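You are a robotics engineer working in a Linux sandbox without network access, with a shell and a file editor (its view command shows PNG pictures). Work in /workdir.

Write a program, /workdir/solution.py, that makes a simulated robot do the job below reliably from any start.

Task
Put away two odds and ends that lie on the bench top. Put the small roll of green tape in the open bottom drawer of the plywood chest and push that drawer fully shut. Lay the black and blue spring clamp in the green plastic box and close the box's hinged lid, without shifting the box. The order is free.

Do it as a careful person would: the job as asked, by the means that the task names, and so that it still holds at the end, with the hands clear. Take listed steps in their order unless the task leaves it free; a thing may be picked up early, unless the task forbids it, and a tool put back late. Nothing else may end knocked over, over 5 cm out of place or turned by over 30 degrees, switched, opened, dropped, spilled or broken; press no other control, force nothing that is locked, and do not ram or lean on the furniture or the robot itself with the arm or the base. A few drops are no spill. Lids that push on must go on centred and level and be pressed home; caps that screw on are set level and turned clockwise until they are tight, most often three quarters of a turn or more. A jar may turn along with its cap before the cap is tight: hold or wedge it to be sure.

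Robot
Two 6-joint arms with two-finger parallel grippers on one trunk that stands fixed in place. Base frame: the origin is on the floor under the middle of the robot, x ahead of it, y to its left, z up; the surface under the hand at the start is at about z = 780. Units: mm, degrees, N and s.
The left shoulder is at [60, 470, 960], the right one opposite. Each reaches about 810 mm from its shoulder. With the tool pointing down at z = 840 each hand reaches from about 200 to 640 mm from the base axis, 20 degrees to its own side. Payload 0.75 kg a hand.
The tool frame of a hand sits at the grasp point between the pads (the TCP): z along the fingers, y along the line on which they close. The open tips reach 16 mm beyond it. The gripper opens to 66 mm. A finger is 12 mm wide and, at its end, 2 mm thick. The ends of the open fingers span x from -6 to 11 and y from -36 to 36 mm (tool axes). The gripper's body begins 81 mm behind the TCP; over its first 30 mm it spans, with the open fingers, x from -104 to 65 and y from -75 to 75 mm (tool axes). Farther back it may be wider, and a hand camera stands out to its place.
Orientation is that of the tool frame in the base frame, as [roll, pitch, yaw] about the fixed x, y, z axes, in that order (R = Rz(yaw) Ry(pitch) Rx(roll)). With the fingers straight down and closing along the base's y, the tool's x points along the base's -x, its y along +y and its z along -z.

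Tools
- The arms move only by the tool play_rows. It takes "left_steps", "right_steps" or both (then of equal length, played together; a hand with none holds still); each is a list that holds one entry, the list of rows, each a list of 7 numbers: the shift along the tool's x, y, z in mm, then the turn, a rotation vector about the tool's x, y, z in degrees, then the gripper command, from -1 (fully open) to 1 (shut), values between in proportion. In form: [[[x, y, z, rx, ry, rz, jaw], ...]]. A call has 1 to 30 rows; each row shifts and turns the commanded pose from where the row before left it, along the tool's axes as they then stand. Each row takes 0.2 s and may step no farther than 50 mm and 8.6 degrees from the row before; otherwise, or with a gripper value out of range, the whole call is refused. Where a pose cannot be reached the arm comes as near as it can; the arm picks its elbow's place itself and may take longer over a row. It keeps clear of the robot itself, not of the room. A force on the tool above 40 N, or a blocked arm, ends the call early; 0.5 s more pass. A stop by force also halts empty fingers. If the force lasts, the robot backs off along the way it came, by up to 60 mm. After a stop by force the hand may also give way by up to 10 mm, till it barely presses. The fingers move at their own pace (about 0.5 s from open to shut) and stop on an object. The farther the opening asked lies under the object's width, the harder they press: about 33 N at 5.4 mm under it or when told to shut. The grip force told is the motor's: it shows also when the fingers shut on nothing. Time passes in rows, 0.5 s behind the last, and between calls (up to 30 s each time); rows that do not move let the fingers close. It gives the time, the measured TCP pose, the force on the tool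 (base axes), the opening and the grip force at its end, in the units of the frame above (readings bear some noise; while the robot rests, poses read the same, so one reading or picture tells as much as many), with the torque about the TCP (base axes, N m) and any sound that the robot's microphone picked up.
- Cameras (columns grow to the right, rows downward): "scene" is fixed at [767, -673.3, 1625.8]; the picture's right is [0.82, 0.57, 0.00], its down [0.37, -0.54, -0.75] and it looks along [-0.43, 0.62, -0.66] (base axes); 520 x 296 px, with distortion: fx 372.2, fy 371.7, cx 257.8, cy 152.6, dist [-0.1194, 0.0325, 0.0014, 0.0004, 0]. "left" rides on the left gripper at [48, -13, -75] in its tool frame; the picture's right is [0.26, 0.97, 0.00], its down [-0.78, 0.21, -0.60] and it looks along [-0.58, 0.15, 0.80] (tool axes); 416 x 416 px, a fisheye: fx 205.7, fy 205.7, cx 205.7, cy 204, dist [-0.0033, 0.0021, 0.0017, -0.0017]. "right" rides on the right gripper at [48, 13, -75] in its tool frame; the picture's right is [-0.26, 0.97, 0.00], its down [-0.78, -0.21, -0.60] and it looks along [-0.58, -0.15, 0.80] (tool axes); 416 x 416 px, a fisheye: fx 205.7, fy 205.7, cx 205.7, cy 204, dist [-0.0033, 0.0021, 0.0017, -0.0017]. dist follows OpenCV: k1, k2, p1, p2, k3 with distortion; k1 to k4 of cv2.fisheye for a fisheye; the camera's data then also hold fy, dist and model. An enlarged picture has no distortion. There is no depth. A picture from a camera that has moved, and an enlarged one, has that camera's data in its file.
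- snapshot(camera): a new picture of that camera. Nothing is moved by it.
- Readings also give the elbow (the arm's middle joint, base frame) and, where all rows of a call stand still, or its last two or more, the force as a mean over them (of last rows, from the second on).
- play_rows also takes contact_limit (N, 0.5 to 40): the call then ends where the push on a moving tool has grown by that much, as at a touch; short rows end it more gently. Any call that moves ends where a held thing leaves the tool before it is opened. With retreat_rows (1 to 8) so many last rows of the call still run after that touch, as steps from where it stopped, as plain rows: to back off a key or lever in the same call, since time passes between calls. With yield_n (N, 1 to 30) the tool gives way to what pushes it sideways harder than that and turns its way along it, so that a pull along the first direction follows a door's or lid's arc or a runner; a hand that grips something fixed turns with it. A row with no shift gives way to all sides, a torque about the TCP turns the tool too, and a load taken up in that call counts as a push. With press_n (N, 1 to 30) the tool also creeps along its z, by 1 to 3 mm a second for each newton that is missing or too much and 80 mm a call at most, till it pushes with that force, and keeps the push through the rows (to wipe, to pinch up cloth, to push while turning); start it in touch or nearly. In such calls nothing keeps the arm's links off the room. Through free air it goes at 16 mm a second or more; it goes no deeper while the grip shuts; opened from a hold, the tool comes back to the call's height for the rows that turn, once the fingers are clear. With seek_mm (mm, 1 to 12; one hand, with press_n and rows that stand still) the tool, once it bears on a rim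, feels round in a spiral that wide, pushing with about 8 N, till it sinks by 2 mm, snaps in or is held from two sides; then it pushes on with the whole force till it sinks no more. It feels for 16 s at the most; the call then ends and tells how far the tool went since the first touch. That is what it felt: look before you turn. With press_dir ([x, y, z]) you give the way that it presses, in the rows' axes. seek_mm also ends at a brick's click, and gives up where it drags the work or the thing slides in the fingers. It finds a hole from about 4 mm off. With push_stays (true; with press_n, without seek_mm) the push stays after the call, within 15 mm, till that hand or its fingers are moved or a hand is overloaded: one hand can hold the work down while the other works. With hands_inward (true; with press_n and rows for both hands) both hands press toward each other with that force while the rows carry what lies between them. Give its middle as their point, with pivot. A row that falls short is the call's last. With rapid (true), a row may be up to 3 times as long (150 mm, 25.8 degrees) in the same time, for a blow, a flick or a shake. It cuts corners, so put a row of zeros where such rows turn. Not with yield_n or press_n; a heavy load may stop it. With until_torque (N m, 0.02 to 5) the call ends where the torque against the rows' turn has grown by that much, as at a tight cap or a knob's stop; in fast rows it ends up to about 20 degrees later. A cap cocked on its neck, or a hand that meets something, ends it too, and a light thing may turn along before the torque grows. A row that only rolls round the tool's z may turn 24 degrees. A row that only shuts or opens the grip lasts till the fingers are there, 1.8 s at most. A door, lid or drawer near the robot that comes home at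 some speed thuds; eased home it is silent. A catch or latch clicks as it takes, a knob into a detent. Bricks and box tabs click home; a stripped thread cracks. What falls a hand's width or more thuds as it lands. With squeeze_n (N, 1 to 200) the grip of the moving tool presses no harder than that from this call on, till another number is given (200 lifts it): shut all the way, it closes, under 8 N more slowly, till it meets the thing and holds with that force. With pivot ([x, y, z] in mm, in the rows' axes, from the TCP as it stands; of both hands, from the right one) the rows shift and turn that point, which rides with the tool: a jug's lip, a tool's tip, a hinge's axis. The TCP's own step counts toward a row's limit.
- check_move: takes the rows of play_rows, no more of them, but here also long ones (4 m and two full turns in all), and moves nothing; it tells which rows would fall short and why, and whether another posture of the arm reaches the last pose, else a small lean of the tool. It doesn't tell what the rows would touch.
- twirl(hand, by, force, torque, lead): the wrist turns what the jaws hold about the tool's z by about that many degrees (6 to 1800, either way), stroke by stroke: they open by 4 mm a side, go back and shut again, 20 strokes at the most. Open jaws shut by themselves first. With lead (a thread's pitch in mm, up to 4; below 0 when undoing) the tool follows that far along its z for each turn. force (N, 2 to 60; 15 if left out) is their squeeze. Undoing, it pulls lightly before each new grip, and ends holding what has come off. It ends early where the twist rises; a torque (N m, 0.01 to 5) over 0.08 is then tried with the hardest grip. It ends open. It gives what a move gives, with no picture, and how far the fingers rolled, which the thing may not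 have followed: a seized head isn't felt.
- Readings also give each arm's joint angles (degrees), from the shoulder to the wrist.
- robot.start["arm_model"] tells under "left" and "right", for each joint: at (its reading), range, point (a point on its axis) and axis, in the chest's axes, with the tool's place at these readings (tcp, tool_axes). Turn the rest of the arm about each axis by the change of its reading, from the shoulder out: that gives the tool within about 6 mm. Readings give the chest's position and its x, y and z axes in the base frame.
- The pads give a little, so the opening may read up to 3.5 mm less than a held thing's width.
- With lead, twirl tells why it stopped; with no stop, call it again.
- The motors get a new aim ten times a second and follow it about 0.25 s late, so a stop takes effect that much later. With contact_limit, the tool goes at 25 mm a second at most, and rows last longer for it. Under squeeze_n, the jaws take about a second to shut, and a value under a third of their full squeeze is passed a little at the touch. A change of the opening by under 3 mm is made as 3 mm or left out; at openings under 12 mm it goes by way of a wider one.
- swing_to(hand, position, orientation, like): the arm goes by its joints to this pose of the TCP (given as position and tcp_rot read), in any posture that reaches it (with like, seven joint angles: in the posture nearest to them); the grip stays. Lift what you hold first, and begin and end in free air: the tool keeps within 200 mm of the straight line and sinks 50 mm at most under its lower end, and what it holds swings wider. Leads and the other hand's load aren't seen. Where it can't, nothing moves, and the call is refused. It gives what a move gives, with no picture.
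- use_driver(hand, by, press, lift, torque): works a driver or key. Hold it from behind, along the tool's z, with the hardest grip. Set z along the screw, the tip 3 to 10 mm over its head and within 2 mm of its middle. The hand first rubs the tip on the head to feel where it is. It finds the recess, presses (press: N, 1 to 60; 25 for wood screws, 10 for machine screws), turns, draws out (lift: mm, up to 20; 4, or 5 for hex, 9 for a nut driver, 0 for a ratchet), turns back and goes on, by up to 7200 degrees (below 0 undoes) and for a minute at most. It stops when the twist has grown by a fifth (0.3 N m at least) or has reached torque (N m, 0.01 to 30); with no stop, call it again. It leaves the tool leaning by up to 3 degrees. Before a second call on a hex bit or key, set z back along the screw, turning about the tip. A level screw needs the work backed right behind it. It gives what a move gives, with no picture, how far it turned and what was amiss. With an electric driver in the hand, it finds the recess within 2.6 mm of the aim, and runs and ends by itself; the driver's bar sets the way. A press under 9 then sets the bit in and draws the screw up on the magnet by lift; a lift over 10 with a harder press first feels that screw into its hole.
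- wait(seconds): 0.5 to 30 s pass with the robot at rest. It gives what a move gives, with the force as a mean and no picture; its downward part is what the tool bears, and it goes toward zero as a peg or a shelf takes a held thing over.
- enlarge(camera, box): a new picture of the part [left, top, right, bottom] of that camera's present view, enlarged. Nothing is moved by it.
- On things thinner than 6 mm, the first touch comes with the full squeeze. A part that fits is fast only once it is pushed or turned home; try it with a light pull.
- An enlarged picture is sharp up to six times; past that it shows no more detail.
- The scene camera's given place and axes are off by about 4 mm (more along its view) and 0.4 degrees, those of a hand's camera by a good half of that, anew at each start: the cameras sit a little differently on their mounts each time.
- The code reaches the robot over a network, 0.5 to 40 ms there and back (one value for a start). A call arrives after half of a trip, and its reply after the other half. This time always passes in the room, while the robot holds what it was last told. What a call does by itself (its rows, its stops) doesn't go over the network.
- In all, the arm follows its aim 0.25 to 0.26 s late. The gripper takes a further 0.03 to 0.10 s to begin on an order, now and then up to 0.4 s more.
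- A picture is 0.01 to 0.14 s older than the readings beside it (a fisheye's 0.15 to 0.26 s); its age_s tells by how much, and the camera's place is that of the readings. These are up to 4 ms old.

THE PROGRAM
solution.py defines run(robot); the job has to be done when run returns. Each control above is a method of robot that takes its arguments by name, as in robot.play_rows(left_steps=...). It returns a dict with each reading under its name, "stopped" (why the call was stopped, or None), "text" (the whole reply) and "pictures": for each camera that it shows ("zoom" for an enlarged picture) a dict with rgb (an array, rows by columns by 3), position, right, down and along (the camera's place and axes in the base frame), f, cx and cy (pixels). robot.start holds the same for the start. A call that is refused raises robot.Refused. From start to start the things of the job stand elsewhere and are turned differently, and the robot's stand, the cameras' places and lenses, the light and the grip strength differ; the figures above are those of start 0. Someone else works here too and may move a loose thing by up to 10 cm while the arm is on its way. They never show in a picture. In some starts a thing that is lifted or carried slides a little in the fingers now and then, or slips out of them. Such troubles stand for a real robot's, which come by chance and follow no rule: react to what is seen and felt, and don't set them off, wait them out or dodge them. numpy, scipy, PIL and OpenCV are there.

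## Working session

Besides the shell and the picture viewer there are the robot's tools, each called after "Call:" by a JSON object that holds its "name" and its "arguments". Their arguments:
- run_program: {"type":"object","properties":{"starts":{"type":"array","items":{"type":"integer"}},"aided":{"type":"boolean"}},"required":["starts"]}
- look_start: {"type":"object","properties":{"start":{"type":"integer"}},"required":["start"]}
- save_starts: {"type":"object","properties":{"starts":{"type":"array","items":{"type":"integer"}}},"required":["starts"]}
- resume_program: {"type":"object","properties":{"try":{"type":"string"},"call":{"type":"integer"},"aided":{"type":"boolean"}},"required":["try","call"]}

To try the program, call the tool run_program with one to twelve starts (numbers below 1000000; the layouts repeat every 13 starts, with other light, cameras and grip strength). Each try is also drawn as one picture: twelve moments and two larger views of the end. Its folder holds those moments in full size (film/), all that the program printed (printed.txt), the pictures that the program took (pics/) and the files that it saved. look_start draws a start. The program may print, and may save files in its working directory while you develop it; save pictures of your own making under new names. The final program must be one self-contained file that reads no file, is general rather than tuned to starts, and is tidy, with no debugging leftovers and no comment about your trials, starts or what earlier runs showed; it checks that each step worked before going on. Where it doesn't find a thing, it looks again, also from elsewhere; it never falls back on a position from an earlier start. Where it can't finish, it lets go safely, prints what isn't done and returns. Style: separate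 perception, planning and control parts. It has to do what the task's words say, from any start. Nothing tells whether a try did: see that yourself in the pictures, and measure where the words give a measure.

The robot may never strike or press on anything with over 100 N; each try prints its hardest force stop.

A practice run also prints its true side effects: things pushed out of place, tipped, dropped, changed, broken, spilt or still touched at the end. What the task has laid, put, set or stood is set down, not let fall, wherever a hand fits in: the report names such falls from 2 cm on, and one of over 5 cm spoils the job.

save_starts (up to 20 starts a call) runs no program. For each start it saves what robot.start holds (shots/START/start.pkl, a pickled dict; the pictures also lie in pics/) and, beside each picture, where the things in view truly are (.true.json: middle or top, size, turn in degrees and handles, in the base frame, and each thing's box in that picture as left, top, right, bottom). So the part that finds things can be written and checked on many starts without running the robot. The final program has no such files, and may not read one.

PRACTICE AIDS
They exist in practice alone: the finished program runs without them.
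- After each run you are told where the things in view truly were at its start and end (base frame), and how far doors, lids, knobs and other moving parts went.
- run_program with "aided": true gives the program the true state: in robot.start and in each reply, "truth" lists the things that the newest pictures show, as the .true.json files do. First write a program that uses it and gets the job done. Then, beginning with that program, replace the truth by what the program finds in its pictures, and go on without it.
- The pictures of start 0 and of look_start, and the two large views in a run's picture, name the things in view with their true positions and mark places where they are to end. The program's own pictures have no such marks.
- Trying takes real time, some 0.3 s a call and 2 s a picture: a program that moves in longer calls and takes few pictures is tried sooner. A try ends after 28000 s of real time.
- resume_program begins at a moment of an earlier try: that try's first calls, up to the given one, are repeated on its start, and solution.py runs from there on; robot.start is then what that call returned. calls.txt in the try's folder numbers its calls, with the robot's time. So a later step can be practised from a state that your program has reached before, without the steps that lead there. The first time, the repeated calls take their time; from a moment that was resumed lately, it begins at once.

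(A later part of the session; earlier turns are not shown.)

View /workdir/runs/009_start0/film.png

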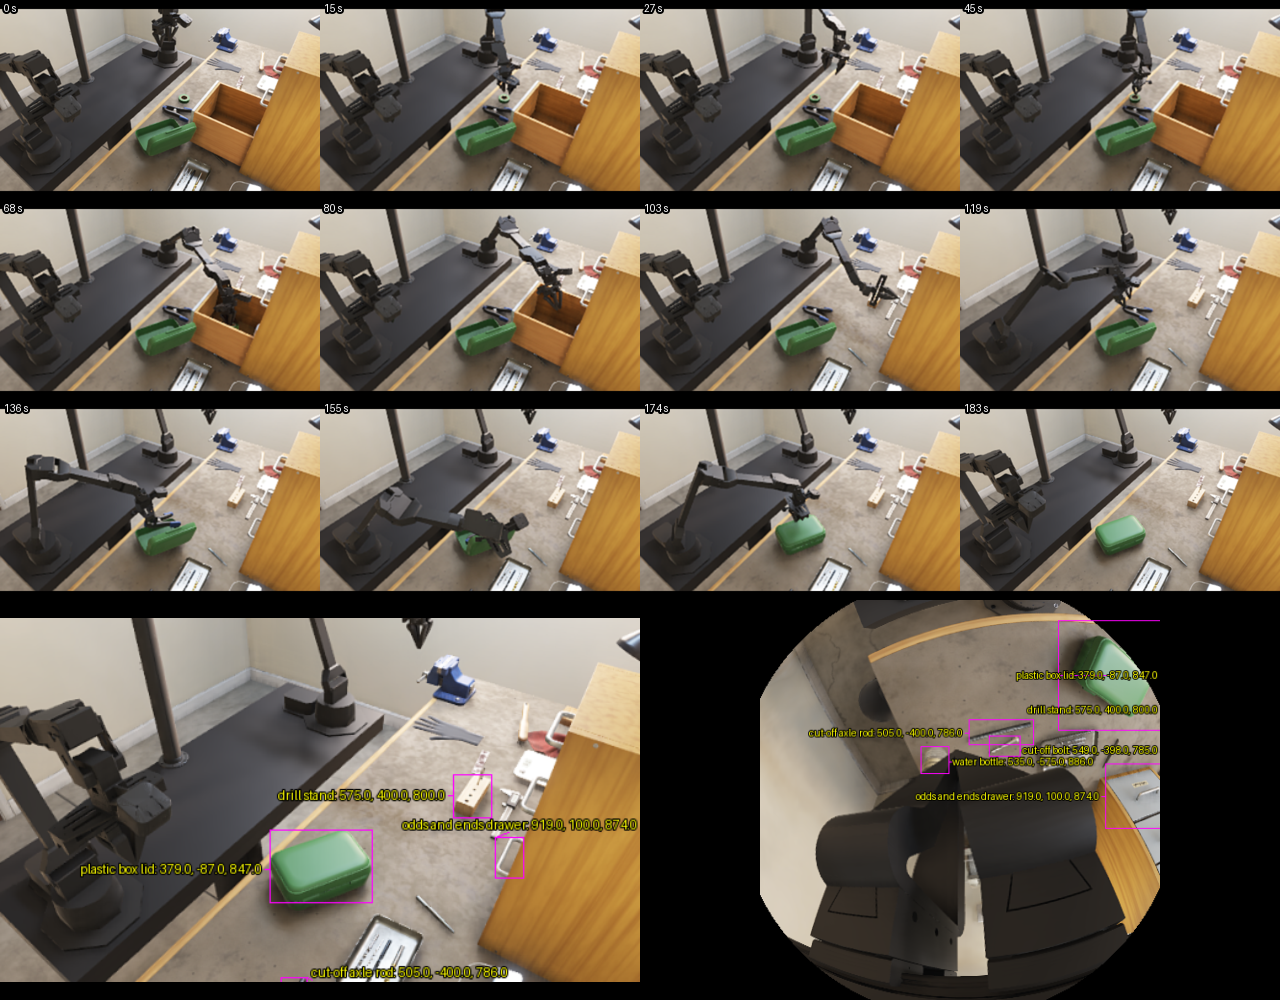

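```bash
cd /workdir; wc -l src/*.py; ls runs dev
```

```text
  137 src/a_base.py
   91 src/b_models.py
  186 src/c_camera.py
   78 src/e_kin.py
  325 src/f_world.py
   30 src/f_x_floor.py
  177 src/g_room.py
  253 src/h_plan.py
  177 src/i_control.py
  363 src/j_job.py
 1817 total
dev:
build.sh
cal.pkl
cal.py
cal2.py
cal3.py
cam.py
e1.py
env.py
g1.py
lag.py
lag2.py
lag3.py
lag4.py
list.py
m_left0.png
m_left1.png
m_right0.png
m_right1.png
m_scene0.png
m_scene1.png
mont.py
p2.py
p3.py
p4.py
p5.py
p6.py
plib.py
t.png
t1.py
t2.png
t2.py
t3.py
t4.py
t5.py
t6.py
t7.py
tile.py
v1.py
v2.py
v3.py
views.py
z_dev.py

runs:
002_start4
003_start4
004_start1
004_start11
004_start9
005_start4
006_start4
007_start5
007_start7
008_start4
009_start0
009_start4
```

```bash
cd /workdir; cat src/a_base.py src/b_models.py src/c_camera.py
```

```text
"""Put the tape in the drawer and the clamp in the box, then shut both.

Parts: geometry, models of the things, perception, planning, control, the job.
Units are mm, degrees and N; poses are 4x4 matrices in the base frame.
"""
import collections
import copy
import itertools
import re

import cv2
import numpy as np
from scipy.spatial import ConvexHull
from scipy.spatial.transform import Rotation

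# --------------------------------------------------------------------------
# Geometry
# --------------------------------------------------------------------------

UP = np.array([0.0, 0.0, 1.0])


def unit(v):
    v = np.asarray(v, float)
    return v / (np.linalg.norm(v, axis=-1, keepdims=True) + 1e-12)


def turn(vector):
    """Rotation matrix of a rotation vector in degrees."""
    return cv2.Rodrigues(np.radians(np.asarray(vector, float)))[0]


def turn_vector(rotation):
    return Rotation.from_matrix(rotation).as_rotvec(degrees=True)


def heading(yaw):
    return np.array([np.cos(np.radians(yaw)), np.sin(np.radians(yaw)), 0.0])


def yaw_of(v):
    return float(np.degrees(np.arctan2(v[1], v[0])))


def wrap(angle):
    return (angle + 180.0) % 360.0 - 180.0


def pose(position=(0, 0, 0), rotation=None):
    frame = np.eye(4)
    frame[:3, 3] = position
    if rotation is not None:
        frame[:3, :3] = rotation
    return frame


def level_pose(x, y, z, yaw):
    return pose((x, y, z), turn((0, 0, yaw)))


def inverse(frame):
    return pose(-frame[:3, :3].T @ frame[:3, 3], frame[:3, :3].T)


def apply(frame, points):
    return np.asarray(points, float) @ frame[:3, :3].T + frame[:3, 3]


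def shifted(frame, offset):
    return pose(frame[:3, 3] + offset, frame[:3, :3])


def turn_about(point, vector):
    """The motion that turns space about a point."""
    rotation = turn(vector)
    return pose(point - rotation @ point, rotation)


class Solid:
    """A convex body of one colour, given by its corner points."""

    def __init__(self, corners, colour):
        self.corners = np.asarray(corners, float)
        self.colour = colour
        hull = ConvexHull(self.corners)
        self.planes = np.unique(hull.equations.round(5), axis=0)
        ends, sides = [], []
        for i, (facet, neighbours) in enumerate(zip(hull.simplices, hull.neighbors)):
            for k, j in enumerate(neighbours):
                normals = hull.equations[[i, j], :3]
                if i < j and normals[0] @ normals[1] < 0.9999:
                    ends.append(self.corners[np.delete(facet, k)])
                    sides.append(normals)
        self.ends, self.sides = np.array(ends), np.array(sides)

    def outline(self, eye, spacing):
        """Points on the silhouette as seen from eye, with tangents and outward directions."""
        facing = np.einsum("nkj,nj->nk", self.sides, eye - self.ends[:, 0]) > 0
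        chosen = facing[:, 0] != facing[:, 1]
        ends, sides = self.ends[chosen], self.sides[chosen]
        spans = ends[:, 1] - ends[:, 0]
        counts = np.maximum(1, np.linalg.norm(spans, axis=1) / spacing).astype(int)
        edge = np.repeat(np.arange(len(ends)), counts)
        share = (np.arange(len(edge)) - (np.cumsum(counts) - counts)[edge] + 0.5) / counts[edge]
        points = ends[edge, 0] + share[:, None] * spans[edge]
        tangents = unit(spans[edge])
        outward = unit(np.cross(tangents, points - eye))
        outward *= np.sign(np.sum(outward * sides[edge].sum(1), 1))[:, None]
        return points, tangents, outward

    def hit(self, eye, rays):
        """How far each ray runs till it enters the body (inf where it misses)."""
        rate = rays @ self.planes[:, :3].T
        rate[np.abs(rate) < 1e-9] = 1e-9
        reach = -(self.planes[:, :3] @ eye + self.planes[:, 3]) / rate
        enter = np.where(rate < 0, reach, -np.inf).max(1)
        leave = np.where(rate > 0, reach, np.inf).min(1)
        return np.where((enter < leave) & (enter > 0), enter, np.inf)


def block(xs, ys, zs, colour):
    return Solid(list(itertools.product(xs, ys, zs)), colour)


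def ring(half_x, half_y, radius, z, steps=4):
    """Corner points of a rounded rectangle."""
    points = []
    for k, (sx, sy) in enumerate([(1, 1), (-1, 1), (-1, -1), (1, -1)]):
        for angle in 90 * k + np.linspace(0, 90, steps + 1):
            points.append(radius * heading(angle) + [sx * (half_x - radius), sy * (half_y - radius), z])
    return np.unique(np.round(points, 6), axis=0)


def disc(radius, low, high, colour):
    return Solid(np.vstack([ring(radius, radius, radius, z, 8) for z in (low, high)]), colour)


# --------------------------------------------------------------------------
# Models of the things and of the robot
# --------------------------------------------------------------------------

BENCH_Z = 780.0

# Tape and clamp: origin on their underside; the clamp's under its pivot, x toward its jaws.
TAPE_RADIUS, TAPE_HEIGHT = 31.0, 19.0
CLAMP_MIDDLE = np.array([-8.0, 0.0, 0.0])
CLAMP_HANDLE, CLAMP_JAW = np.array([-61.5, 38.5, 16.0]), np.array([57.0, 0.0, 16.0])

# Box: origin under its middle, y toward the hinge. The lid's frame sits on the hinge.
BOX_FLOOR, HINGE, LID_PRESS, LID_DEPTH = 4.0, (0.0, 71.0, 44.0), 116.0, 27.0

# Chest: origin on the bench under the middle of its face, x into it.
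# The drawer's frame lies farther out by the opening.
DRAWER_FLOOR, DRAWER_INNER_FRONT, DRAWER_INNER_HALF, DRAWER_TOP = 26.0, 26.0, 117.0, 203.0


def bar(start, end, half_width, low, high, colour):
    """A level bar with rounded ends between two points."""
    start, end = np.append(start, 0.0), np.append(end, 0.0)
    half = np.linalg.norm(end - start) / 2
    corners = np.vstack([ring(half - inset, half_width - inset, 0.7 * (half_width - inset), z, 2)
                         for z, inset in ((low, 2), (low + 3, 0), (high - 3, 0), (high, 2))])
    return Solid(apply(level_pose(*(start + end) / 2, yaw_of(end - start)), corners), colour)


TAPE = [disc(TAPE_RADIUS, 0, TAPE_HEIGHT, "green"), disc(20.5, TAPE_HEIGHT - 0.1, TAPE_HEIGHT + 0.1, "cream")]
CLAMP = [bar((47, 0), (67, 0), 7.5, 1, 22, "blue")]
CLAMP += [bar((-83, side * 40.5), (-40, side * 36.5), 5.5, 0, 23, "blue") for side in (1, -1)]
CLAMP += [bar((a, side * b), (c, side * d), 5.5, 3, 20, "dark") for side in (1, -1)
          for a, b, c, d in ((-72, 35, -15, 23), (-20, 24, 42, 19), (38, 20, 60, 10))]
BOX = Solid(np.vstack([ring(100, 64, 19, 0), ring(102.5, 66.5, 21, 4), ring(104.5, 68.5, 22, 42)]), "green")
LID = Solid(np.vstack([ring(104.5, 68.5, 22, 0), ring(104.5, 68.5, 22, 17), ring(96, 60, 15, LID_DEPTH)])
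            + [0, -72, 0], "green")
DRAWER = [block((0, 13), (-130.5, 130.5), (15, DRAWER_TOP), "panel"), block((13, 300), (-130.5, 130.5), (15.5, 190), "wood")]
CARCASS = [block((0.5, 13), (-130.5, 130.5), (212, 501), "panel"), block((1.5, 391), (-149, 149), (0, 521.5), "wood")]

# Boxes round each thing for planning: what it is, whether it moves with the lid or drawer, its bounds.
HULLS = {
    "tape": [("item", False, ((-29, 29), (-29, 29), (0, TAPE_HEIGHT)))],
    "clamp": [("item", False, ((-85, -20), (-46, 46), (0, 23))), ("item", False, ((-20, 68), (-28, 28), (0, 23)))],
    "box": [("lid", True, ((-105, 105), (-144, 0), (-2, LID_DEPTH))), ("lid", True, ((-36, 36), (-146, -138), (-12, 0)))]
    + [("rim", False, ((-105, 105), ys, (0, 43))) for ys in ((-70, -61), (61, 72))]
    + [("rim", False, (xs, (-69, 69), (0, 43))) for xs in ((-105, -97), (97, 105))],
    "chest": [("face", False, ((0, 391), (-149, 149), (0, 640))), ("face", True, ((0, 13), (-131, 131), (15, DRAWER_TOP))),
              ("face", True, ((13, DRAWER_INNER_FRONT), (-131, 131), (15, 190))),
              ("floor", True, ((0, 300), (-131, 131), (0, DRAWER_FLOOR))), ("handle", True, ((-35, 0), (-64, 64), (127, 143)))]
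    + [("face", True, ((13, 300), ys, (15, 190))) for ys in ((-131, -DRAWER_INNER_HALF), (DRAWER_INNER_HALF, 131))]
    + [("handle", False, ((-38, 0), (-66, 66), zs)) for zs in ((298, 324), (432, 460))]
    + [("floor", False, ((-245, 391), ys, (0, 100))) for ys in ((-1000, -149), (149, 1000))],
}


def lid_frame(box, angle):
    return box @ pose(HINGE, turn((-angle, 0, 0)))


def drawer_frame(chest, opening):
    return chest @ pose((-opening, 0, 0))


def placed_parts(name, frame, joint):
    """The solids of a thing with their frames; joint is the lid's angle or the drawer's opening."""
    if name == "box":
        return [(BOX, frame), (LID, lid_frame(frame, joint))]
    if name == "chest":
        return [(s, drawer_frame(frame, joint)) for s in DRAWER] + [(s, frame) for s in CARCASS]
    return [(solid, frame) for solid in (TAPE if name == "tape" else CLAMP)]


# Boxes round the forearm, the wrist housing, the wrist link and the hand, in their frames.
LINK_BOXES = [
    [((-300, -100), (-21, 21), (-21, 21))],
    [((-100, -55), (-45, 45), (-23, 23)), ((-55, 14), (-30, 30), (-22, 22))],
    [((-14, 82), (-35, 35), (-22, 22))],
    [((-24, 30), (-76, 76), (-100, -73)), ((-45, 24), (-23, 23), (-135, -100)),
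     ((-115, -66), (-23, 23), (-138, -98)), ((-66, -45), (-15, 15), (-135, -108)), ((30, 63), (-24, 24), (-90, -66))],
]
# Cross-sections of a finger: z, extent along x, extent outward from the pad.
FINGER_SECTIONS = [(16, (-6, 9), (0, 2.5)), (-15, (-15, 18), (1.5, 15)), (-45, (-26, 28), (3, 25)), (-73, (-24, 24), (4, 26))]
TIP = np.array([1.0, 0.0, 16.0])
FULL_OPENING = 66.0
LINK_SOLIDS = [[block(*bounds, "dark") for bounds in boxes] for boxes in LINK_BOXES]


def finger_corners(opening, side):
    return np.array([[(x, side * (opening / 2 + y), z) for x in xs for y in ys] for z, xs, ys in FINGER_SECTIONS], float)


# --------------------------------------------------------------------------
# Perception: pictures
# --------------------------------------------------------------------------

# How strongly each colour shows in each colour channel; None is the background.
LEVELS = {
    "green": {"green": 1.0},
    "blue": {"blue": 1.0},
    "wood": {"wood": 1.0, "panel": -0.3},
}
MIXES = {"green": (-0.5, 1.0, -0.5), "blue": (-0.5, -0.5, 1.0), "wood": (1.0, 0.0, -1.0)}
FULL_CONTRAST = {"green": 25.0, "blue": 25.0, "wood": 45.0}


class View:
    """One picture with its camera; postures holds each arm's joint readings and opening."""

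    def __init__(self, camera, picture, postures):
        self.camera, self.postures = camera, postures
        self.eye = np.array(picture["position"], float)
        self.axes = np.array([picture["right"], picture["down"], picture["along"]], float)
        self.focal = np.array([picture["f"], picture.get("fy", picture["f"])])
        self.centre = np.array([picture["cx"], picture["cy"]])
        self.model = picture.get("model")
        self.dist = np.array(picture.get("dist", np.zeros(5)), float)
        self.rgb = np.asarray(picture["rgb"], np.float32)
        self.size = np.array(self.rgb.shape[1::-1])
        self.channels = {}

    def project(self, points):
        local = (np.asarray(points, float) - self.eye) @ self.axes.T
        flat, depth = local[..., :2], local[..., 2:]
        if self.model == "fisheye":
            radius = np.linalg.norm(flat, axis=-1, keepdims=True) + 1e-9
            angle = np.arctan2(radius, depth)
            flat = flat / radius * angle * self._fisheye_gain(np.minimum(angle, 1.3))
        else:
            flat = flat / np.maximum(depth, 1e-3)
            if self.model:
                flat = flat + self._distortion(np.clip(flat, -1.5, 1.5))
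        return flat * self.focal + self.centre

    def rays(self, pixels):
        flat = (np.asarray(pixels, float) - self.centre) / self.focal
        if self.model == "fisheye":
            angle = bent = np.linalg.norm(flat, axis=-1, keepdims=True) + 1e-9
            for _ in range(4):
                angle = bent / self._fisheye_gain(angle)
            return np.concatenate([flat / bent * np.sin(angle), np.cos(angle)], -1) @ self.axes
        straight = flat
        for _ in range(8 if self.model else 0):
            straight = flat - self._distortion(straight)
        return unit(np.concatenate([straight, np.ones_like(flat[..., :1])], -1)) @ self.axes

    def _fisheye_gain(self, angle):
        return np.polyval([*self.dist[3::-1], 1.0], angle ** 2)

    def _distortion(self, flat):
        k1, k2, p1, p2, k3 = self.dist
        x, y = flat[..., 0], flat[..., 1]
        r2 = x * x + y * y
        gain = r2 * (k1 + r2 * (k2 + r2 * k3))
        return np.stack([x * gain + 2 * p1 * x * y + p2 * (r2 + 2 * x * x),
                         y * gain + 2 * p2 * x * y + p1 * (r2 + 2 * y * y)], -1)

    def on_level(self, pixels, z):
        """Where the pixels' rays meet the level plane at height z."""
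        rays = self.rays(pixels)
        return self.eye + rays * (z - self.eye[2]) / np.minimum(rays[..., 2:], -1e-3)

    def inside(self, pixels, margin=2.0):
        ok = np.all((pixels >= margin) & (pixels <= self.size - 1 - margin), axis=-1)
        if self.model == "fisheye":
            ok &= np.linalg.norm((pixels - self.centre) / self.focal, axis=-1) < 1.04
        return ok

    def channel(self, name, blur=0.8):
        if (name, blur) not in self.channels:
            self.channels[name, blur] = cv2.GaussianBlur(self.rgb @ np.float32(MIXES[name]), (0, 0), blur)
        return self.channels[name, blur]

    def blobs(self, colour, least):
        """Middles and pixel counts of the patches in which green or blue clearly leads."""
        rgb = cv2.GaussianBlur(self.rgb, (0, 0), 0.7)
        index = 1 if colour == "green" else 2
        lead = (rgb[..., index] - np.delete(rgb, index, 2).max(2)) / (rgb.max(2) + 25.0)
        _, _, stats, middles = cv2.connectedComponentsWithStats((lead > least).astype(np.uint8))
        return middles[1:], stats[1:, cv2.CC_STAT_AREA]


def sample(image, pixels):
    """Interpolated values of an image at a two-dimensional array of pixels."""
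    pixels = np.clip(pixels, -1e4, 1e4).astype(np.float32)
    return cv2.remap(image, pixels[..., 0], pixels[..., 1], cv2.INTER_LINEAR, borderMode=cv2.BORDER_REPLICATE)


def first_hits(parts, eye, rays):
    """Distance to, and colour of, the first of the placed solids that each ray meets."""
    distance = np.full(len(rays), np.inf)
    colours = np.full(len(rays), None, object)
    for solid, frame in parts:
        reach = solid.hit(apply(inverse(frame), eye), rays @ frame[:3, :3])
        nearer = reach < distance
        distance[nearer], colours[nearer] = reach[nearer], solid.colour
    return distance, colours


class Edges:
    """The visible colour borders of a placed model in one view, and where they show."""

    def __init__(self, view, parts, others, channel, spacing):
        self.view, self.channel = view, channel
        self.coloured = [index for index, (solid, _) in enumerate(parts) if solid.colour == channel != "wood"]
        levels = LEVELS[channel]
        found = []
        for index, (solid, frame) in enumerate(parts):
            if solid.colour != "dark":
                local, tangents, outward = solid.outline(apply(inverse(frame), view.eye), spacing)
                found.append((np.full(len(local), index), local, apply(frame, local), tangents @ frame[:3, :3].T,
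                              outward @ frame[:3, :3].T, np.full(len(local), levels.get(solid.colour, 0.0))))
        part, local, points, tangents, outward, level = map(np.concatenate, zip(*found))
        distance = np.linalg.norm(points - view.eye, axis=1)
        beside = points + outward * (1.5 * distance / view.focal[0])[:, None]
        behind, colours = first_hits(parts + others, view.eye, unit(beside - view.eye))
        before, _ = first_hits(parts + others, view.eye, unit(points - view.eye))
        step = level - np.array([levels.get(colour, 0.0) for colour in colours])
        pixels = view.project(points)
        normals = unit(view.project(points + tangents) - pixels)[:, ::-1] * [1, -1]
        normals *= (np.sign(np.sum(normals * (view.project(beside) - pixels), 1)) * np.sign(step))[:, None]
        keep = (step != 0) & (np.minimum(behind, before) > distance - 6) & view.inside(pixels)
        self.share_in_view = keep.sum() / max(1, (step != 0).sum())
        self.part, self.local, self.points = part[keep], local[keep], points[keep]
        self.pixels, self.normals, self.strong = pixels[keep], normals[keep], np.abs(step[keep]) > 0.5
        self.mm_per_pixel = distance[keep] / view.focal[0]
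        self.noise = np.hypot(0.6, 0.7 / self.mm_per_pixel)
        self.found = np.zeros(len(self.part), bool)
        self.offsets = np.zeros(len(self.part))

    def __len__(self):
        return len(self.part)

    def contrast(self, pixels, blur):
        """For each row of trial pixels, the summed evidence (up to 1 a point) of the borders."""
        image = self.view.channel(self.channel, blur)
        drop = sample(image, pixels - 1.5 * blur * self.normals) - sample(image, pixels + 1.5 * blur * self.normals)
        return np.sum(np.tanh(drop / FULL_CONTRAST[self.channel]) * self.view.inside(pixels), -1)

    def search(self, reach):
        """Look along each normal for the border, up to reach times the point's noise away."""
        reach = reach * self.noise
        shifts = np.arange(-int(reach.max()) - 3, int(reach.max()) + 4, dtype=float)
        line = self.pixels[:, None] + shifts[:, None] * self.normals[:, None]
        along = self.normals[:, None, ::-1] * [1, -1]
        profile = np.mean([sample(self.view.channel(self.channel), line + k * along) for k in (-1.2, 0, 1.2)], 0)
        drop, shifts = (profile[:, :-2] - profile[:, 2:]) / 2, shifts[1:-1]
        peaks = (drop >= np.roll(drop, 1, 1)) & (drop >= np.roll(drop, -1, 1))
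        peaks &= (np.abs(shifts) <= reach[:, None]) & self.view.inside(line[:, 1:-1])
        merit = np.where(peaks, drop * (1 - 0.5 * (shifts / reach[:, None]) ** 2), -1.0)
        best = np.clip(merit.argmax(1), 1, len(shifts) - 2)
        rows = np.arange(len(best))
        left, top, right = (drop[rows, best + k] for k in (-1, 0, 1))
        self.offsets = shifts[best] + np.clip((right - left) / (2 * (2 * top - left - right) + 1e-6), -0.5, 0.5)
        self.found = (merit[rows, best] > 0) & (top > 2.5)

    def shown_at(self, frames):
        """The pixels of the border points with the model's parts at these frames."""
        frames = np.asarray(frames)[self.part]
        return self.view.project(np.einsum("nij,nj->ni", frames[:, :3, :3], self.local) + frames[:, :3, 3])

    def misses(self, pixels):
        """How far, in units of noise, such pixels lie from the borders found."""
        return (np.sum((pixels - self.pixels) * self.normals, -1) - self.offsets) / self.noise

    def met(self):
        return self.found & (np.abs(self.offsets) < 1.8 * self.noise)

    def support(self):
        """The share of the clear borders that show where the model has them; no coloured part may be missing."""
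        met = self.met()
        shares = [met[self.part == part].mean() + 0.3 for part in self.coloured if np.sum(self.part == part) >= 8]
        return min([(met & self.strong).sum() / max(1, self.strong.sum()), *shares])

    def evidence(self):
        return np.sum(np.where(self.met(), 1.0, -0.6) * self.strong)
```

```bash
cd /workdir; cat src/e_kin.py src/f_world.py src/f_x_floor.py
```

```text
# --------------------------------------------------------------------------
# Planning: the arms' kinematics
# --------------------------------------------------------------------------

LINK_TO_TOOL = np.array([[0.0, 0.0, 1.0], [0.0, 1.0, 0.0], [-1.0, 0.0, 0.0]])
ELBOW_OFFSET = np.degrees(np.arctan2(60.0, 300.0))


def about(axis, angles):
    """Rotation matrices about a coordinate axis, for an array of angles."""
    c, s = np.cos(np.radians(angles)), np.sin(np.radians(angles))
    i, j = (axis + 1) % 3, (axis + 2) % 3
    matrices = np.zeros(np.shape(angles) + (3, 3))
    matrices[..., axis, axis] = 1.0
    matrices[..., i, i] = matrices[..., j, j] = c
    matrices[..., j, i], matrices[..., i, j] = s, -s
    return matrices


def poses(positions, rotations):
    shape = np.broadcast_shapes(np.shape(positions)[:-1], np.shape(rotations)[:-2])
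    frames = np.zeros(shape + (4, 4))
    frames[..., :3, :3], frames[..., :3, 3], frames[..., 3, 3] = rotations, positions, 1.0
    return frames


class Kinematics:
    """One arm. Joints: waist, shoulder, elbow, forearm roll, wrist bend, hand roll."""

    def __init__(self, start, name):
        model = start["arm_model"][name]
        points = np.array(model["point"], float)
        self.name = name
        self.side = 1.0 if name == "left" else -1.0
        self.shoulder = points[1] + [0.0, 0.0, start["chest position"][2]]
        self.upper = np.linalg.norm(points[3] - points[1])
        self.fore = np.linalg.norm(points[5] - points[3])
        self.hand = np.linalg.norm(np.array(model["tcp"]) - points[5])

    def from_readings(self, angles):
        return np.delete(angles, 2) * np.array([-self.side, 1, 1, -self.side, 1, -self.side])

    def links(self, q):
        """Frames of the forearm, the wrist housing, the wrist link (all at the wrist) and the tool."""
        q = np.moveaxis(np.asarray(q, float), -1, 0)
        waist = about(2, q[0])
        forearm = waist @ about(1, q[1] + q[2] - 90.0)
        housing = forearm @ about(0, q[3])
        link = housing @ about(1, q[4])
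        tool = link @ about(0, q[5]) @ LINK_TO_TOOL
        wrist = self.shoulder + self.upper * (waist @ about(1, q[1] + ELBOW_OFFSET))[..., 2] + self.fore * forearm[..., 0]
        return poses(wrist, forearm), poses(wrist, housing), poses(wrist, link), poses(wrist + self.hand * tool[..., 2], tool)

    def tool(self, q):
        return self.links(q)[3]

    def stretch(self, tools):
        """Distance from the shoulder to the wrist."""
        return np.linalg.norm(tools[..., :3, 3] - self.hand * tools[..., :3, 2] - self.shoulder, axis=-1)

    def joints(self, tools, near=None):
        """Joint angles for tool poses; a pose out of reach gets the stretched arm."""
        x, y, z = np.moveaxis(tools[..., :3, 3] - self.hand * tools[..., :3, 2] - self.shoulder, -1, 0)
        reach = np.clip(np.sqrt(x * x + y * y + z * z), 50.0, self.upper + self.fore)
        rise = np.degrees(np.arctan2(z, np.hypot(x, y)))
        at_shoulder, at_wrist = (np.degrees(np.arccos(np.clip((a * a + reach ** 2 - b * b) / (2 * a * reach), -1, 1)))
                                 for a, b in ((self.upper, self.fore), (self.fore, self.upper)))
        waist = np.degrees(np.arctan2(y, x))
        shoulder = 90.0 - rise - at_shoulder - ELBOW_OFFSET
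        elbow = at_shoulder + at_wrist + ELBOW_OFFSET
        forearm = about(2, waist) @ about(1, shoulder + elbow - 90.0)
        m = np.swapaxes(forearm, -1, -2) @ tools[..., :3, :3] @ LINK_TO_TOOL.T
        wrist = np.degrees([np.arctan2(m[..., 1, 0], -m[..., 2, 0]), np.arccos(np.clip(m[..., 0, 0], -1, 1)),
                            np.arctan2(m[..., 0, 1], m[..., 0, 2])])
        q = np.stack([waist, shoulder, elbow, *wrist], -1)
        return q if near is None else near + wrap(q - near)


# --------------------------------------------------------------------------
# Perception: one estimate of the things' places and of the robot's own errors
# --------------------------------------------------------------------------

HANDS = ("left", "right")
THINGS = {"chest": ("wood", 10.0), "box": ("green", 7.0), "tape": ("green", 5.0), "clamp": ("blue", 3.0)}
# Spreads of a thing's values: shift along x, y, z, turn about x, y, z, and its joint.
SPREADS = {
    "chest": (15, 15, 0, 0, 0, 3, 10),
    "box": (15, 15, 0, 0, 0, 7, 7),
    "tape": (12, 12, 0, 0, 0, 0, 0),
    "clamp": (10, 10, 0, 0, 0, 6, 0),
}
HELD_SPREADS = {"tape": (4, 2, 4, 7, 10, 0, 0), "clamp": (6, 2, 5, 5, 9, 3, 0)}
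ERROR_SPREADS = {
    "bench": (2.5,),
    "scene": (4, 4, 5, 0.4, 0.4, 0.4),
    "left": (1.4, 1.4, 1.8, 2.6, 2.6, 2.2, 1.5, 1.5, 1.5, 0.2, 0.2, 0.2),
    "right": (1.4, 1.4, 1.8, 2.6, 2.6, 2.2, 1.5, 1.5, 1.5, 0.2, 0.2, 0.2),
}
FLOORS = {"chest": DRAWER_FLOOR, "box": BOX_FLOOR}
JOINT_DRIFT = (0.08, 0.12, 0.15, 0.15, 0.15, 0.1)
GOOD_SUPPORT = 0.5


class World:
    """A Kalman filter over the things' poses, the cameras' errors and the joints' offsets."""

    def __init__(self, kinematics):
        self.kinematics = kinematics
        blocks = {**ERROR_SPREADS, **{name: np.zeros(7) for name in THINGS}}
        ends = np.cumsum([len(spread) for spread in blocks.values()])
        self.index = {name: np.arange(end - len(spread), end) for (name, spread), end in zip(blocks.items(), ends)}
        self.mean = np.zeros(ends[-1])
        self.cov = np.diag(np.concatenate(list(blocks.values())) ** 2)
        self.base = {}
        self.held = {}  # hand: the thing's name and the tool's pose in its frame
        self.random = np.random.default_rng(0)

    def copy(self):
        twin = copy.copy(self)
        twin.mean, twin.cov, twin.base, twin.held = self.mean.copy(), self.cov.copy(), dict(self.base), dict(self.held)
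        return twin

    def adopt(self, other):
        self.mean, self.cov, self.base = other.mean, other.cov, other.base

    def knows(self, name):
        return name in self.base

    def forget(self, name):
        self.base.pop(name, None)

    def put(self, name, frame, joint=0.0, spread=None):
        """Start the estimate of a thing afresh."""
        index = self.index[name]
        self.base[name] = shifted(frame, (BENCH_Z - self.bench) * UP)
        self.mean[index] = [0, 0, 0, 0, 0, 0, joint]
        self.cov[index, :] = self.cov[:, index] = 0.0
        self.cov[index, index] = np.square(SPREADS[name] if spread is None else spread)

    def set_joint(self, name, value, spread):
        i = self.index[name][6]
        self.cov[i, :] = self.cov[:, i] = 0.0
        self.mean[i], self.cov[i, i] = value, spread ** 2

    @property
    def bench(self):
        return BENCH_Z + self.mean[self.index["bench"][0]]

    def offsets(self, hand):
        """What to add to an arm's joint readings to get its true joints."""
        return self.mean[self.index[hand][:6]]

    def frame(self, name, state=None):
        state = self.mean if state is None else state
        values = state[self.index[name]]
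        return shifted(self.base[name] @ pose(values[:3], turn(values[3:6])), state[self.index["bench"][0]] * UP)

    def joint(self, name, state=None):
        return (self.mean if state is None else state)[self.index[name][6]]

    def as_seen(self, view, state=None):
        """The motion that takes true places to where the view's given camera shows them."""
        values = (self.mean if state is None else state)[self.index[view.camera]]
        if view.camera == "scene":
            return pose(values[:3]) @ turn_about(view.eye, values[3:])
        joints = view.postures[view.camera][0]
        read, true = self.kinematics[view.camera].tool([joints, joints + values[:6]])
        return read @ inverse(true @ pose(values[6:9], turn(values[9:])))

    def on_level(self, view, pixels, z):
        """The true places at height z that the pixels show."""
        back = inverse(self.as_seen(view))
        eye, rays = apply(back, view.eye), view.rays(pixels) @ back[:3, :3].T
        return eye + rays * (z - eye[2]) / np.minimum(rays[..., 2:], -1e-3)

    def seen_parts(self, name, motion, state=None):
        return placed_parts(name, motion @ self.frame(name, state), self.joint(name, state))

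    def robot_parts(self, view, motion):
        """The parts of the arms that may hide things in this view."""
        parts = []
        for hand, (joints, opening) in view.postures.items():
            frames = [motion @ frame for frame in self.kinematics[hand].links(joints + self.offsets(hand))]
            fingers = [Solid(finger_corners(opening, side).reshape(-1, 3), "dark") for side in (1, -1)]
            parts += [(solid, frames[3]) for solid in fingers]
            if hand in self.held:
                name, grasp = self.held[hand]
                parts += placed_parts(name, frames[3] @ inverse(grasp), 0)
            if hand == view.camera:
                parts.append((LINK_SOLIDS[3][0], frames[3]))
            else:
                parts += [(solid, frame) for solids, frame in zip(LINK_SOLIDS, frames) for solid in solids]
        return parts

    def edges(self, view, names, state=None):
        """The borders that the named things should show, for those that are in view."""
        motion = self.as_seen(view, state)
        parts = {name: self.seen_parts(name, motion, state) for name in self.base}
        robot = self.robot_parts(view, motion)
        edges = {}
        for name in names:
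            hiding = [n for n in parts if n != name and not self.contains(n, name)]
            edges[name] = Edges(view, parts[name], robot + [p for n in hiding for p in parts[n]], *THINGS[name])
        return {name: e for name, e in edges.items() if len(e) >= 12}

    def within(self, holder, place):
        """Whether a place lies over the floor of the drawer or the box."""
        x, y, _ = apply(inverse(self.frame(holder)), place)
        if holder == "box":
            return abs(x) < 100 and abs(y) < 65
        return DRAWER_INNER_FRONT < x + self.joint(holder) < 380 and abs(y) < DRAWER_INNER_HALF

    def contains(self, holder, name):
        return holder in FLOORS and name not in FLOORS and self.within(holder, self.frame(name)[:3, 3])

    def lying(self, name, frame):
        """The frame of the tape or clamp once it lies flat on what is under that frame."""
        floors = [z for holder, z in FLOORS.items() if self.knows(holder) and self.within(holder, frame[:3, 3])]
        return level_pose(*frame[:2, 3], self.bench + max(floors, default=0), yaw_of(frame[:3, 0]))

    def observe(self, view, names=None):
        """Take in a picture. Gives each thing's support; things that don't show are left as they were."""
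        names = [name for name in names or THINGS if self.knows(name)]
        if view.camera != "scene":
            joints = self.index[view.camera][:6]
            self.cov[joints, joints] += np.square(JOINT_DRIFT)
        for name in names:
            if name != "chest":
                flat = self.index[name][:2]
                self.cov[flat, flat] += 0.7 ** 2
        supports = {}
        while names:
            mean, cov, support = self._fit(view, names)
            supports.update(support)
            if all(share >= GOOD_SUPPORT for share in support.values()):
                self.mean, self.cov = mean, cov
                break
            names = sorted(support, key=support.get)[1:]
        return supports

    def observe_held(self, view):
        """Measure how the thing sits in the hand that took the picture; tells whether it shows."""
        trial = self.copy()
        name, grasp = trial.held.pop(view.camera)
        tool = self.kinematics[view.camera].tool(view.postures[view.camera][0] + self.offsets(view.camera))
        trial.cov[:], trial.base = 0.0, {}
        trial.put(name, tool @ inverse(grasp), spread=HELD_SPREADS[name])
        if trial.observe(view, [name]).get(name, 0.0) < GOOD_SUPPORT:
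            return False
        self.held[view.camera] = name, inverse(trial.frame(name)) @ tool
        return True

    def _linearise(self, view, edges, state, active):
        """The border points' pixels and their slopes with respect to the active values."""
        def pixels(values):
            motion = self.as_seen(view, values)
            return np.vstack([e.shown_at([frame for _, frame in self.seen_parts(name, motion, values)])
                              for name, e in edges.items()])
        now = pixels(state)
        steps = 0.01 * np.eye(len(state))[active]
        return now, np.stack([pixels(state + step) - now for step in steps], -1) / 0.01

    def _fit(self, view, names):
        active = np.concatenate([self.index[n] for n in ["bench", view.camera, *names]])
        active = active[np.diag(self.cov)[active] > 0]
        prior = self.cov[np.ix_(active, active)]
        stiffness = np.linalg.inv(prior)
        state, step, normal = self.mean.copy(), np.zeros(len(active)), stiffness
        for reach in (None, 8, 5, 3, 3):
            edges = self.edges(view, names, state)
            if not edges:
                return self.mean, self.cov, {}
            pixels, slopes = self._linearise(view, edges, state, active)
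            cuts = np.cumsum([len(e) for e in edges.values()])[:-1]
            if reach is None:
                step = self._rough_step(list(edges.values()), cuts, pixels, slopes, prior)
            else:
                for e in edges.values():
                    e.search(reach)
                misses = np.concatenate([e.misses(e.pixels) for e in edges.values()])
                rows = np.vstack([np.einsum("ni,nik->nk", e.normals, s) / e.noise[:, None]
                                  for e, s in zip(edges.values(), np.split(slopes, cuts))])
                trust = np.concatenate([e.found * min(0.5, 25 / len(e)) for e in edges.values()])
                last = step
                for _ in range(6):
                    now = misses + rows @ (step - last)
                    weights = trust / (1 + (now / (0.7 * reach)) ** 2) ** 2
                    normal = rows.T @ (rows * weights[:, None]) + stiffness
                    step = step - np.linalg.solve(normal, rows.T @ (weights * now) + stiffness @ step)
            gain = self.cov[:, active] @ stiffness
            state = self.mean + gain @ step
        cov = self.cov - gain @ (prior - np.linalg.inv(normal)) @ gain.T
        return state, (cov + cov.T) / 2, {name: e.support() for name, e in edges.items()}

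    def _rough_step(self, edges, cuts, pixels, slopes, prior):
        """The likely change of the values that best lays the borders on the picture, found by sampling."""
        root = np.linalg.cholesky(prior)
        across = np.einsum("ni,nik->nk", np.vstack([e.normals for e in edges]), slopes @ root)
        _, sizes, ways = np.linalg.svd(across / np.sqrt(len(across)), full_matrices=False)
        basis, sizes = root @ ways[sizes > 0.7].T, sizes[sizes > 0.7]
        slopes = (slopes @ basis).astype(np.float32)
        middle, shape = np.zeros(len(sizes)), 1.2 * np.eye(len(sizes))
        for _ in range(10):
            doubt = np.linalg.norm(sizes[:, None] * shape)
            if doubt < 1.8:
                break
            draws = middle + self.random.standard_normal((500, len(sizes))) @ shape.T
            trials = np.split(pixels + np.moveaxis(slopes @ draws.T.astype(np.float32), -1, 0), cuts, axis=1)
            blur = float(np.clip(round(doubt / 4), 1, 5))
            merit = sum(e.contrast(t, blur) / np.sqrt(len(e)) for e, t in zip(edges, trials))
            best = draws[np.argsort(0.06 * np.sum(draws ** 2, 1) - merit)[:20]]
            shape = np.linalg.cholesky(0.8 * (best - best.mean(0)).T @ (best - best.mean(0)) / 20 + 0.15 * shape @ shape.T)
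            middle = best.mean(0)
        return basis @ middle


# --------------------------------------------------------------------------
# Perception: finding things anew
# --------------------------------------------------------------------------

def in_work_area(points):
    return (points[..., 0] > 150) & (points[..., 0] < 900) & (np.abs(points[..., 1]) < 750)


def colour_patches(world, view, colour, least, z):
    """Places and areas (mm2, as they face the camera) of the colour's patches on the bench."""
    middles, counts = view.blobs(colour, least)
    places = world.on_level(view, middles, world.bench + z)
    areas = counts * (np.linalg.norm(places - view.eye, axis=-1) / view.focal[0]) ** 2
    near = in_work_area(places)
    return places[near], areas[near]


def slide_search(world, view, name, frame, joint, half_span, step):
    """The evidence for, and the frame of, the best level shift of a model."""
    motion = world.as_seen(view)
    edges = Edges(view, placed_parts(name, motion @ frame, joint), [], THINGS[name][0], 1.5 * THINGS[name][1])
    if len(edges) < 12:
        return -np.inf, frame
    xs, ys = (np.arange(-half, half + 1, step) for half in half_span)
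    shifts = np.array([(x, y, 0.0) for x in xs for y in ys])
    blur = float(np.clip(round(0.5 * step / np.median(edges.mm_per_pixel)), 1, 5))
    merit = edges.contrast(view.project(edges.points + (shifts @ motion[:3, :3].T)[:, None]), blur)
    return merit.max() / np.sqrt(len(edges)), shifted(frame, shifts[merit.argmax()])


def guess_chest(world, view):
    for y, yaw in itertools.product(range(-400, 401, 200), (-16, -8, 0, 8, 16)):
        yield *slide_search(world, view, "chest", level_pose(780, y, world.bench, yaw), 260, (144, 108), 12), 260


def guess_box(world, view):
    places, areas = colour_patches(world, view, "green", 0.1, 50)
    facing = world.frame("box")[:3, 0] if world.knows("box") else None
    for place, yaw, lid in itertools.product(places[areas > 5000], range(0, 360, 15), (100, 0)):
        if lid or (facing is not None and heading(yaw) @ facing > 0):
            frame = level_pose(*place[:2], world.bench, yaw) @ pose((0, -0.3 * lid, 0))
            yield *slide_search(world, view, "box", frame, lid, (90, 90), 10), lid


def guess_tape(world, view):
    places, areas = colour_patches(world, view, "green", 0.08, 12)
    for place in places[(areas > 300) & (areas < 6000)]:
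        if not (world.knows("chest") and world.within("chest", place)):
            yield *slide_search(world, view, "tape", level_pose(*place[:2], world.bench, 0), 0, (28, 28), 4), 0


def guess_clamp(world, view):
    places, areas = colour_patches(world, view, "blue", 0.14, CLAMP_JAW[2])
    pads = [CLAMP_JAW, CLAMP_HANDLE, CLAMP_HANDLE * [1, -1, 1]]
    for a, b in itertools.permutations(places[(areas > 60) & (areas < 2000)][:14], 2):
        for c, d in itertools.combinations(pads, 2):
            if abs(np.linalg.norm(a - b) / np.linalg.norm(c - d) - 1) < 0.22:
                frame = level_pose(*(a + b)[:2] / 2, world.bench, yaw_of(a - b) - yaw_of(c - d))
                yield *slide_search(world, view, "clamp", frame @ pose(-(c + d) / 2 * [1, 1, 0]), 0, (12, 12), 4), 0


GUESSERS = {"chest": guess_chest, "box": guess_box, "tape": guess_tape, "clamp": guess_clamp}


def find(world, view, name):
    """Search a picture for a thing and enter it in the world; tells whether it was found."""
    guesses = []
    for _, frame, joint in sorted(GUESSERS[name](world, view), key=lambda guess: -guess[0]):
        if len(guesses) < 4 and all(np.abs(frame - f).max() > 15 or np.abs(frame - f)[:3, :3].max() > 0.12 or joint != j
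                                    for f, j in guesses):
            guesses.append((frame, joint))
    best, most = None, 10.0
    for frame, joint in guesses:
        trial = world.copy()
        trial.put(name, frame, joint)
        if trial.observe(view, [name]).get(name, 0.0) < GOOD_SUPPORT + 0.05:
            continue
        edges = trial.edges(view, [name]).get(name)
        if edges and edges.share_in_view > (0.2 if name == "chest" else 0.33):
            edges.search(3)
            if edges.evidence() > most:
                best, most = trial, 1.05 * edges.evidence()
    if best:
        world.adopt(best)
    return best is not None


def tape_in_drawer(world, view):
    """Enter the tape in the world if a green patch of its size shows inside the drawer."""
    places, areas = colour_patches(world, view, "green", 0.06, DRAWER_FLOOR + 12)
    eye = apply(inverse(world.as_seen(view)), view.eye)
    for place in places[(areas > 400) & (areas < 6000)]:
        if world.within("chest", place) and Room(world).visible(eye[None], place[None]).all():
            world.put("tape", world.lying("tape", pose(place)))
            return True
    return False


class FloorMap:
    """Where a level surface shows bare: of its usual hue and without the texture and corners of things on it."""

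    CELL = 2.0

    def __init__(self, world, view, frame, xs, ys, shades):
        self.corner = np.array([xs[0], ys[0]])
        grid = np.stack(np.meshgrid(np.arange(*xs, self.CELL), np.arange(*ys, self.CELL), [0.0], indexing="ij"), -1)[:, :, 0]
        pixels = view.project(apply(world.as_seen(view) @ frame, grid))
        self.rgb = sample(view.rgb, pixels)
        self.room = np.minimum(grid[..., 1] + 45, np.hypot(grid[..., 0] - 175, grid[..., 1] + 25) - 10) if shades[0] < 0.3 else grid[..., 0] - xs[0]

    def room_at(self, x, y):
        """The distance from places on the surface to the nearest that isn't bare."""
        i, j = (np.clip(np.round((v - low) / self.CELL).astype(int), 0, size - 1)
                for v, low, size in zip((x, y), self.corner, self.room.shape))
        return self.room[i, j]
```

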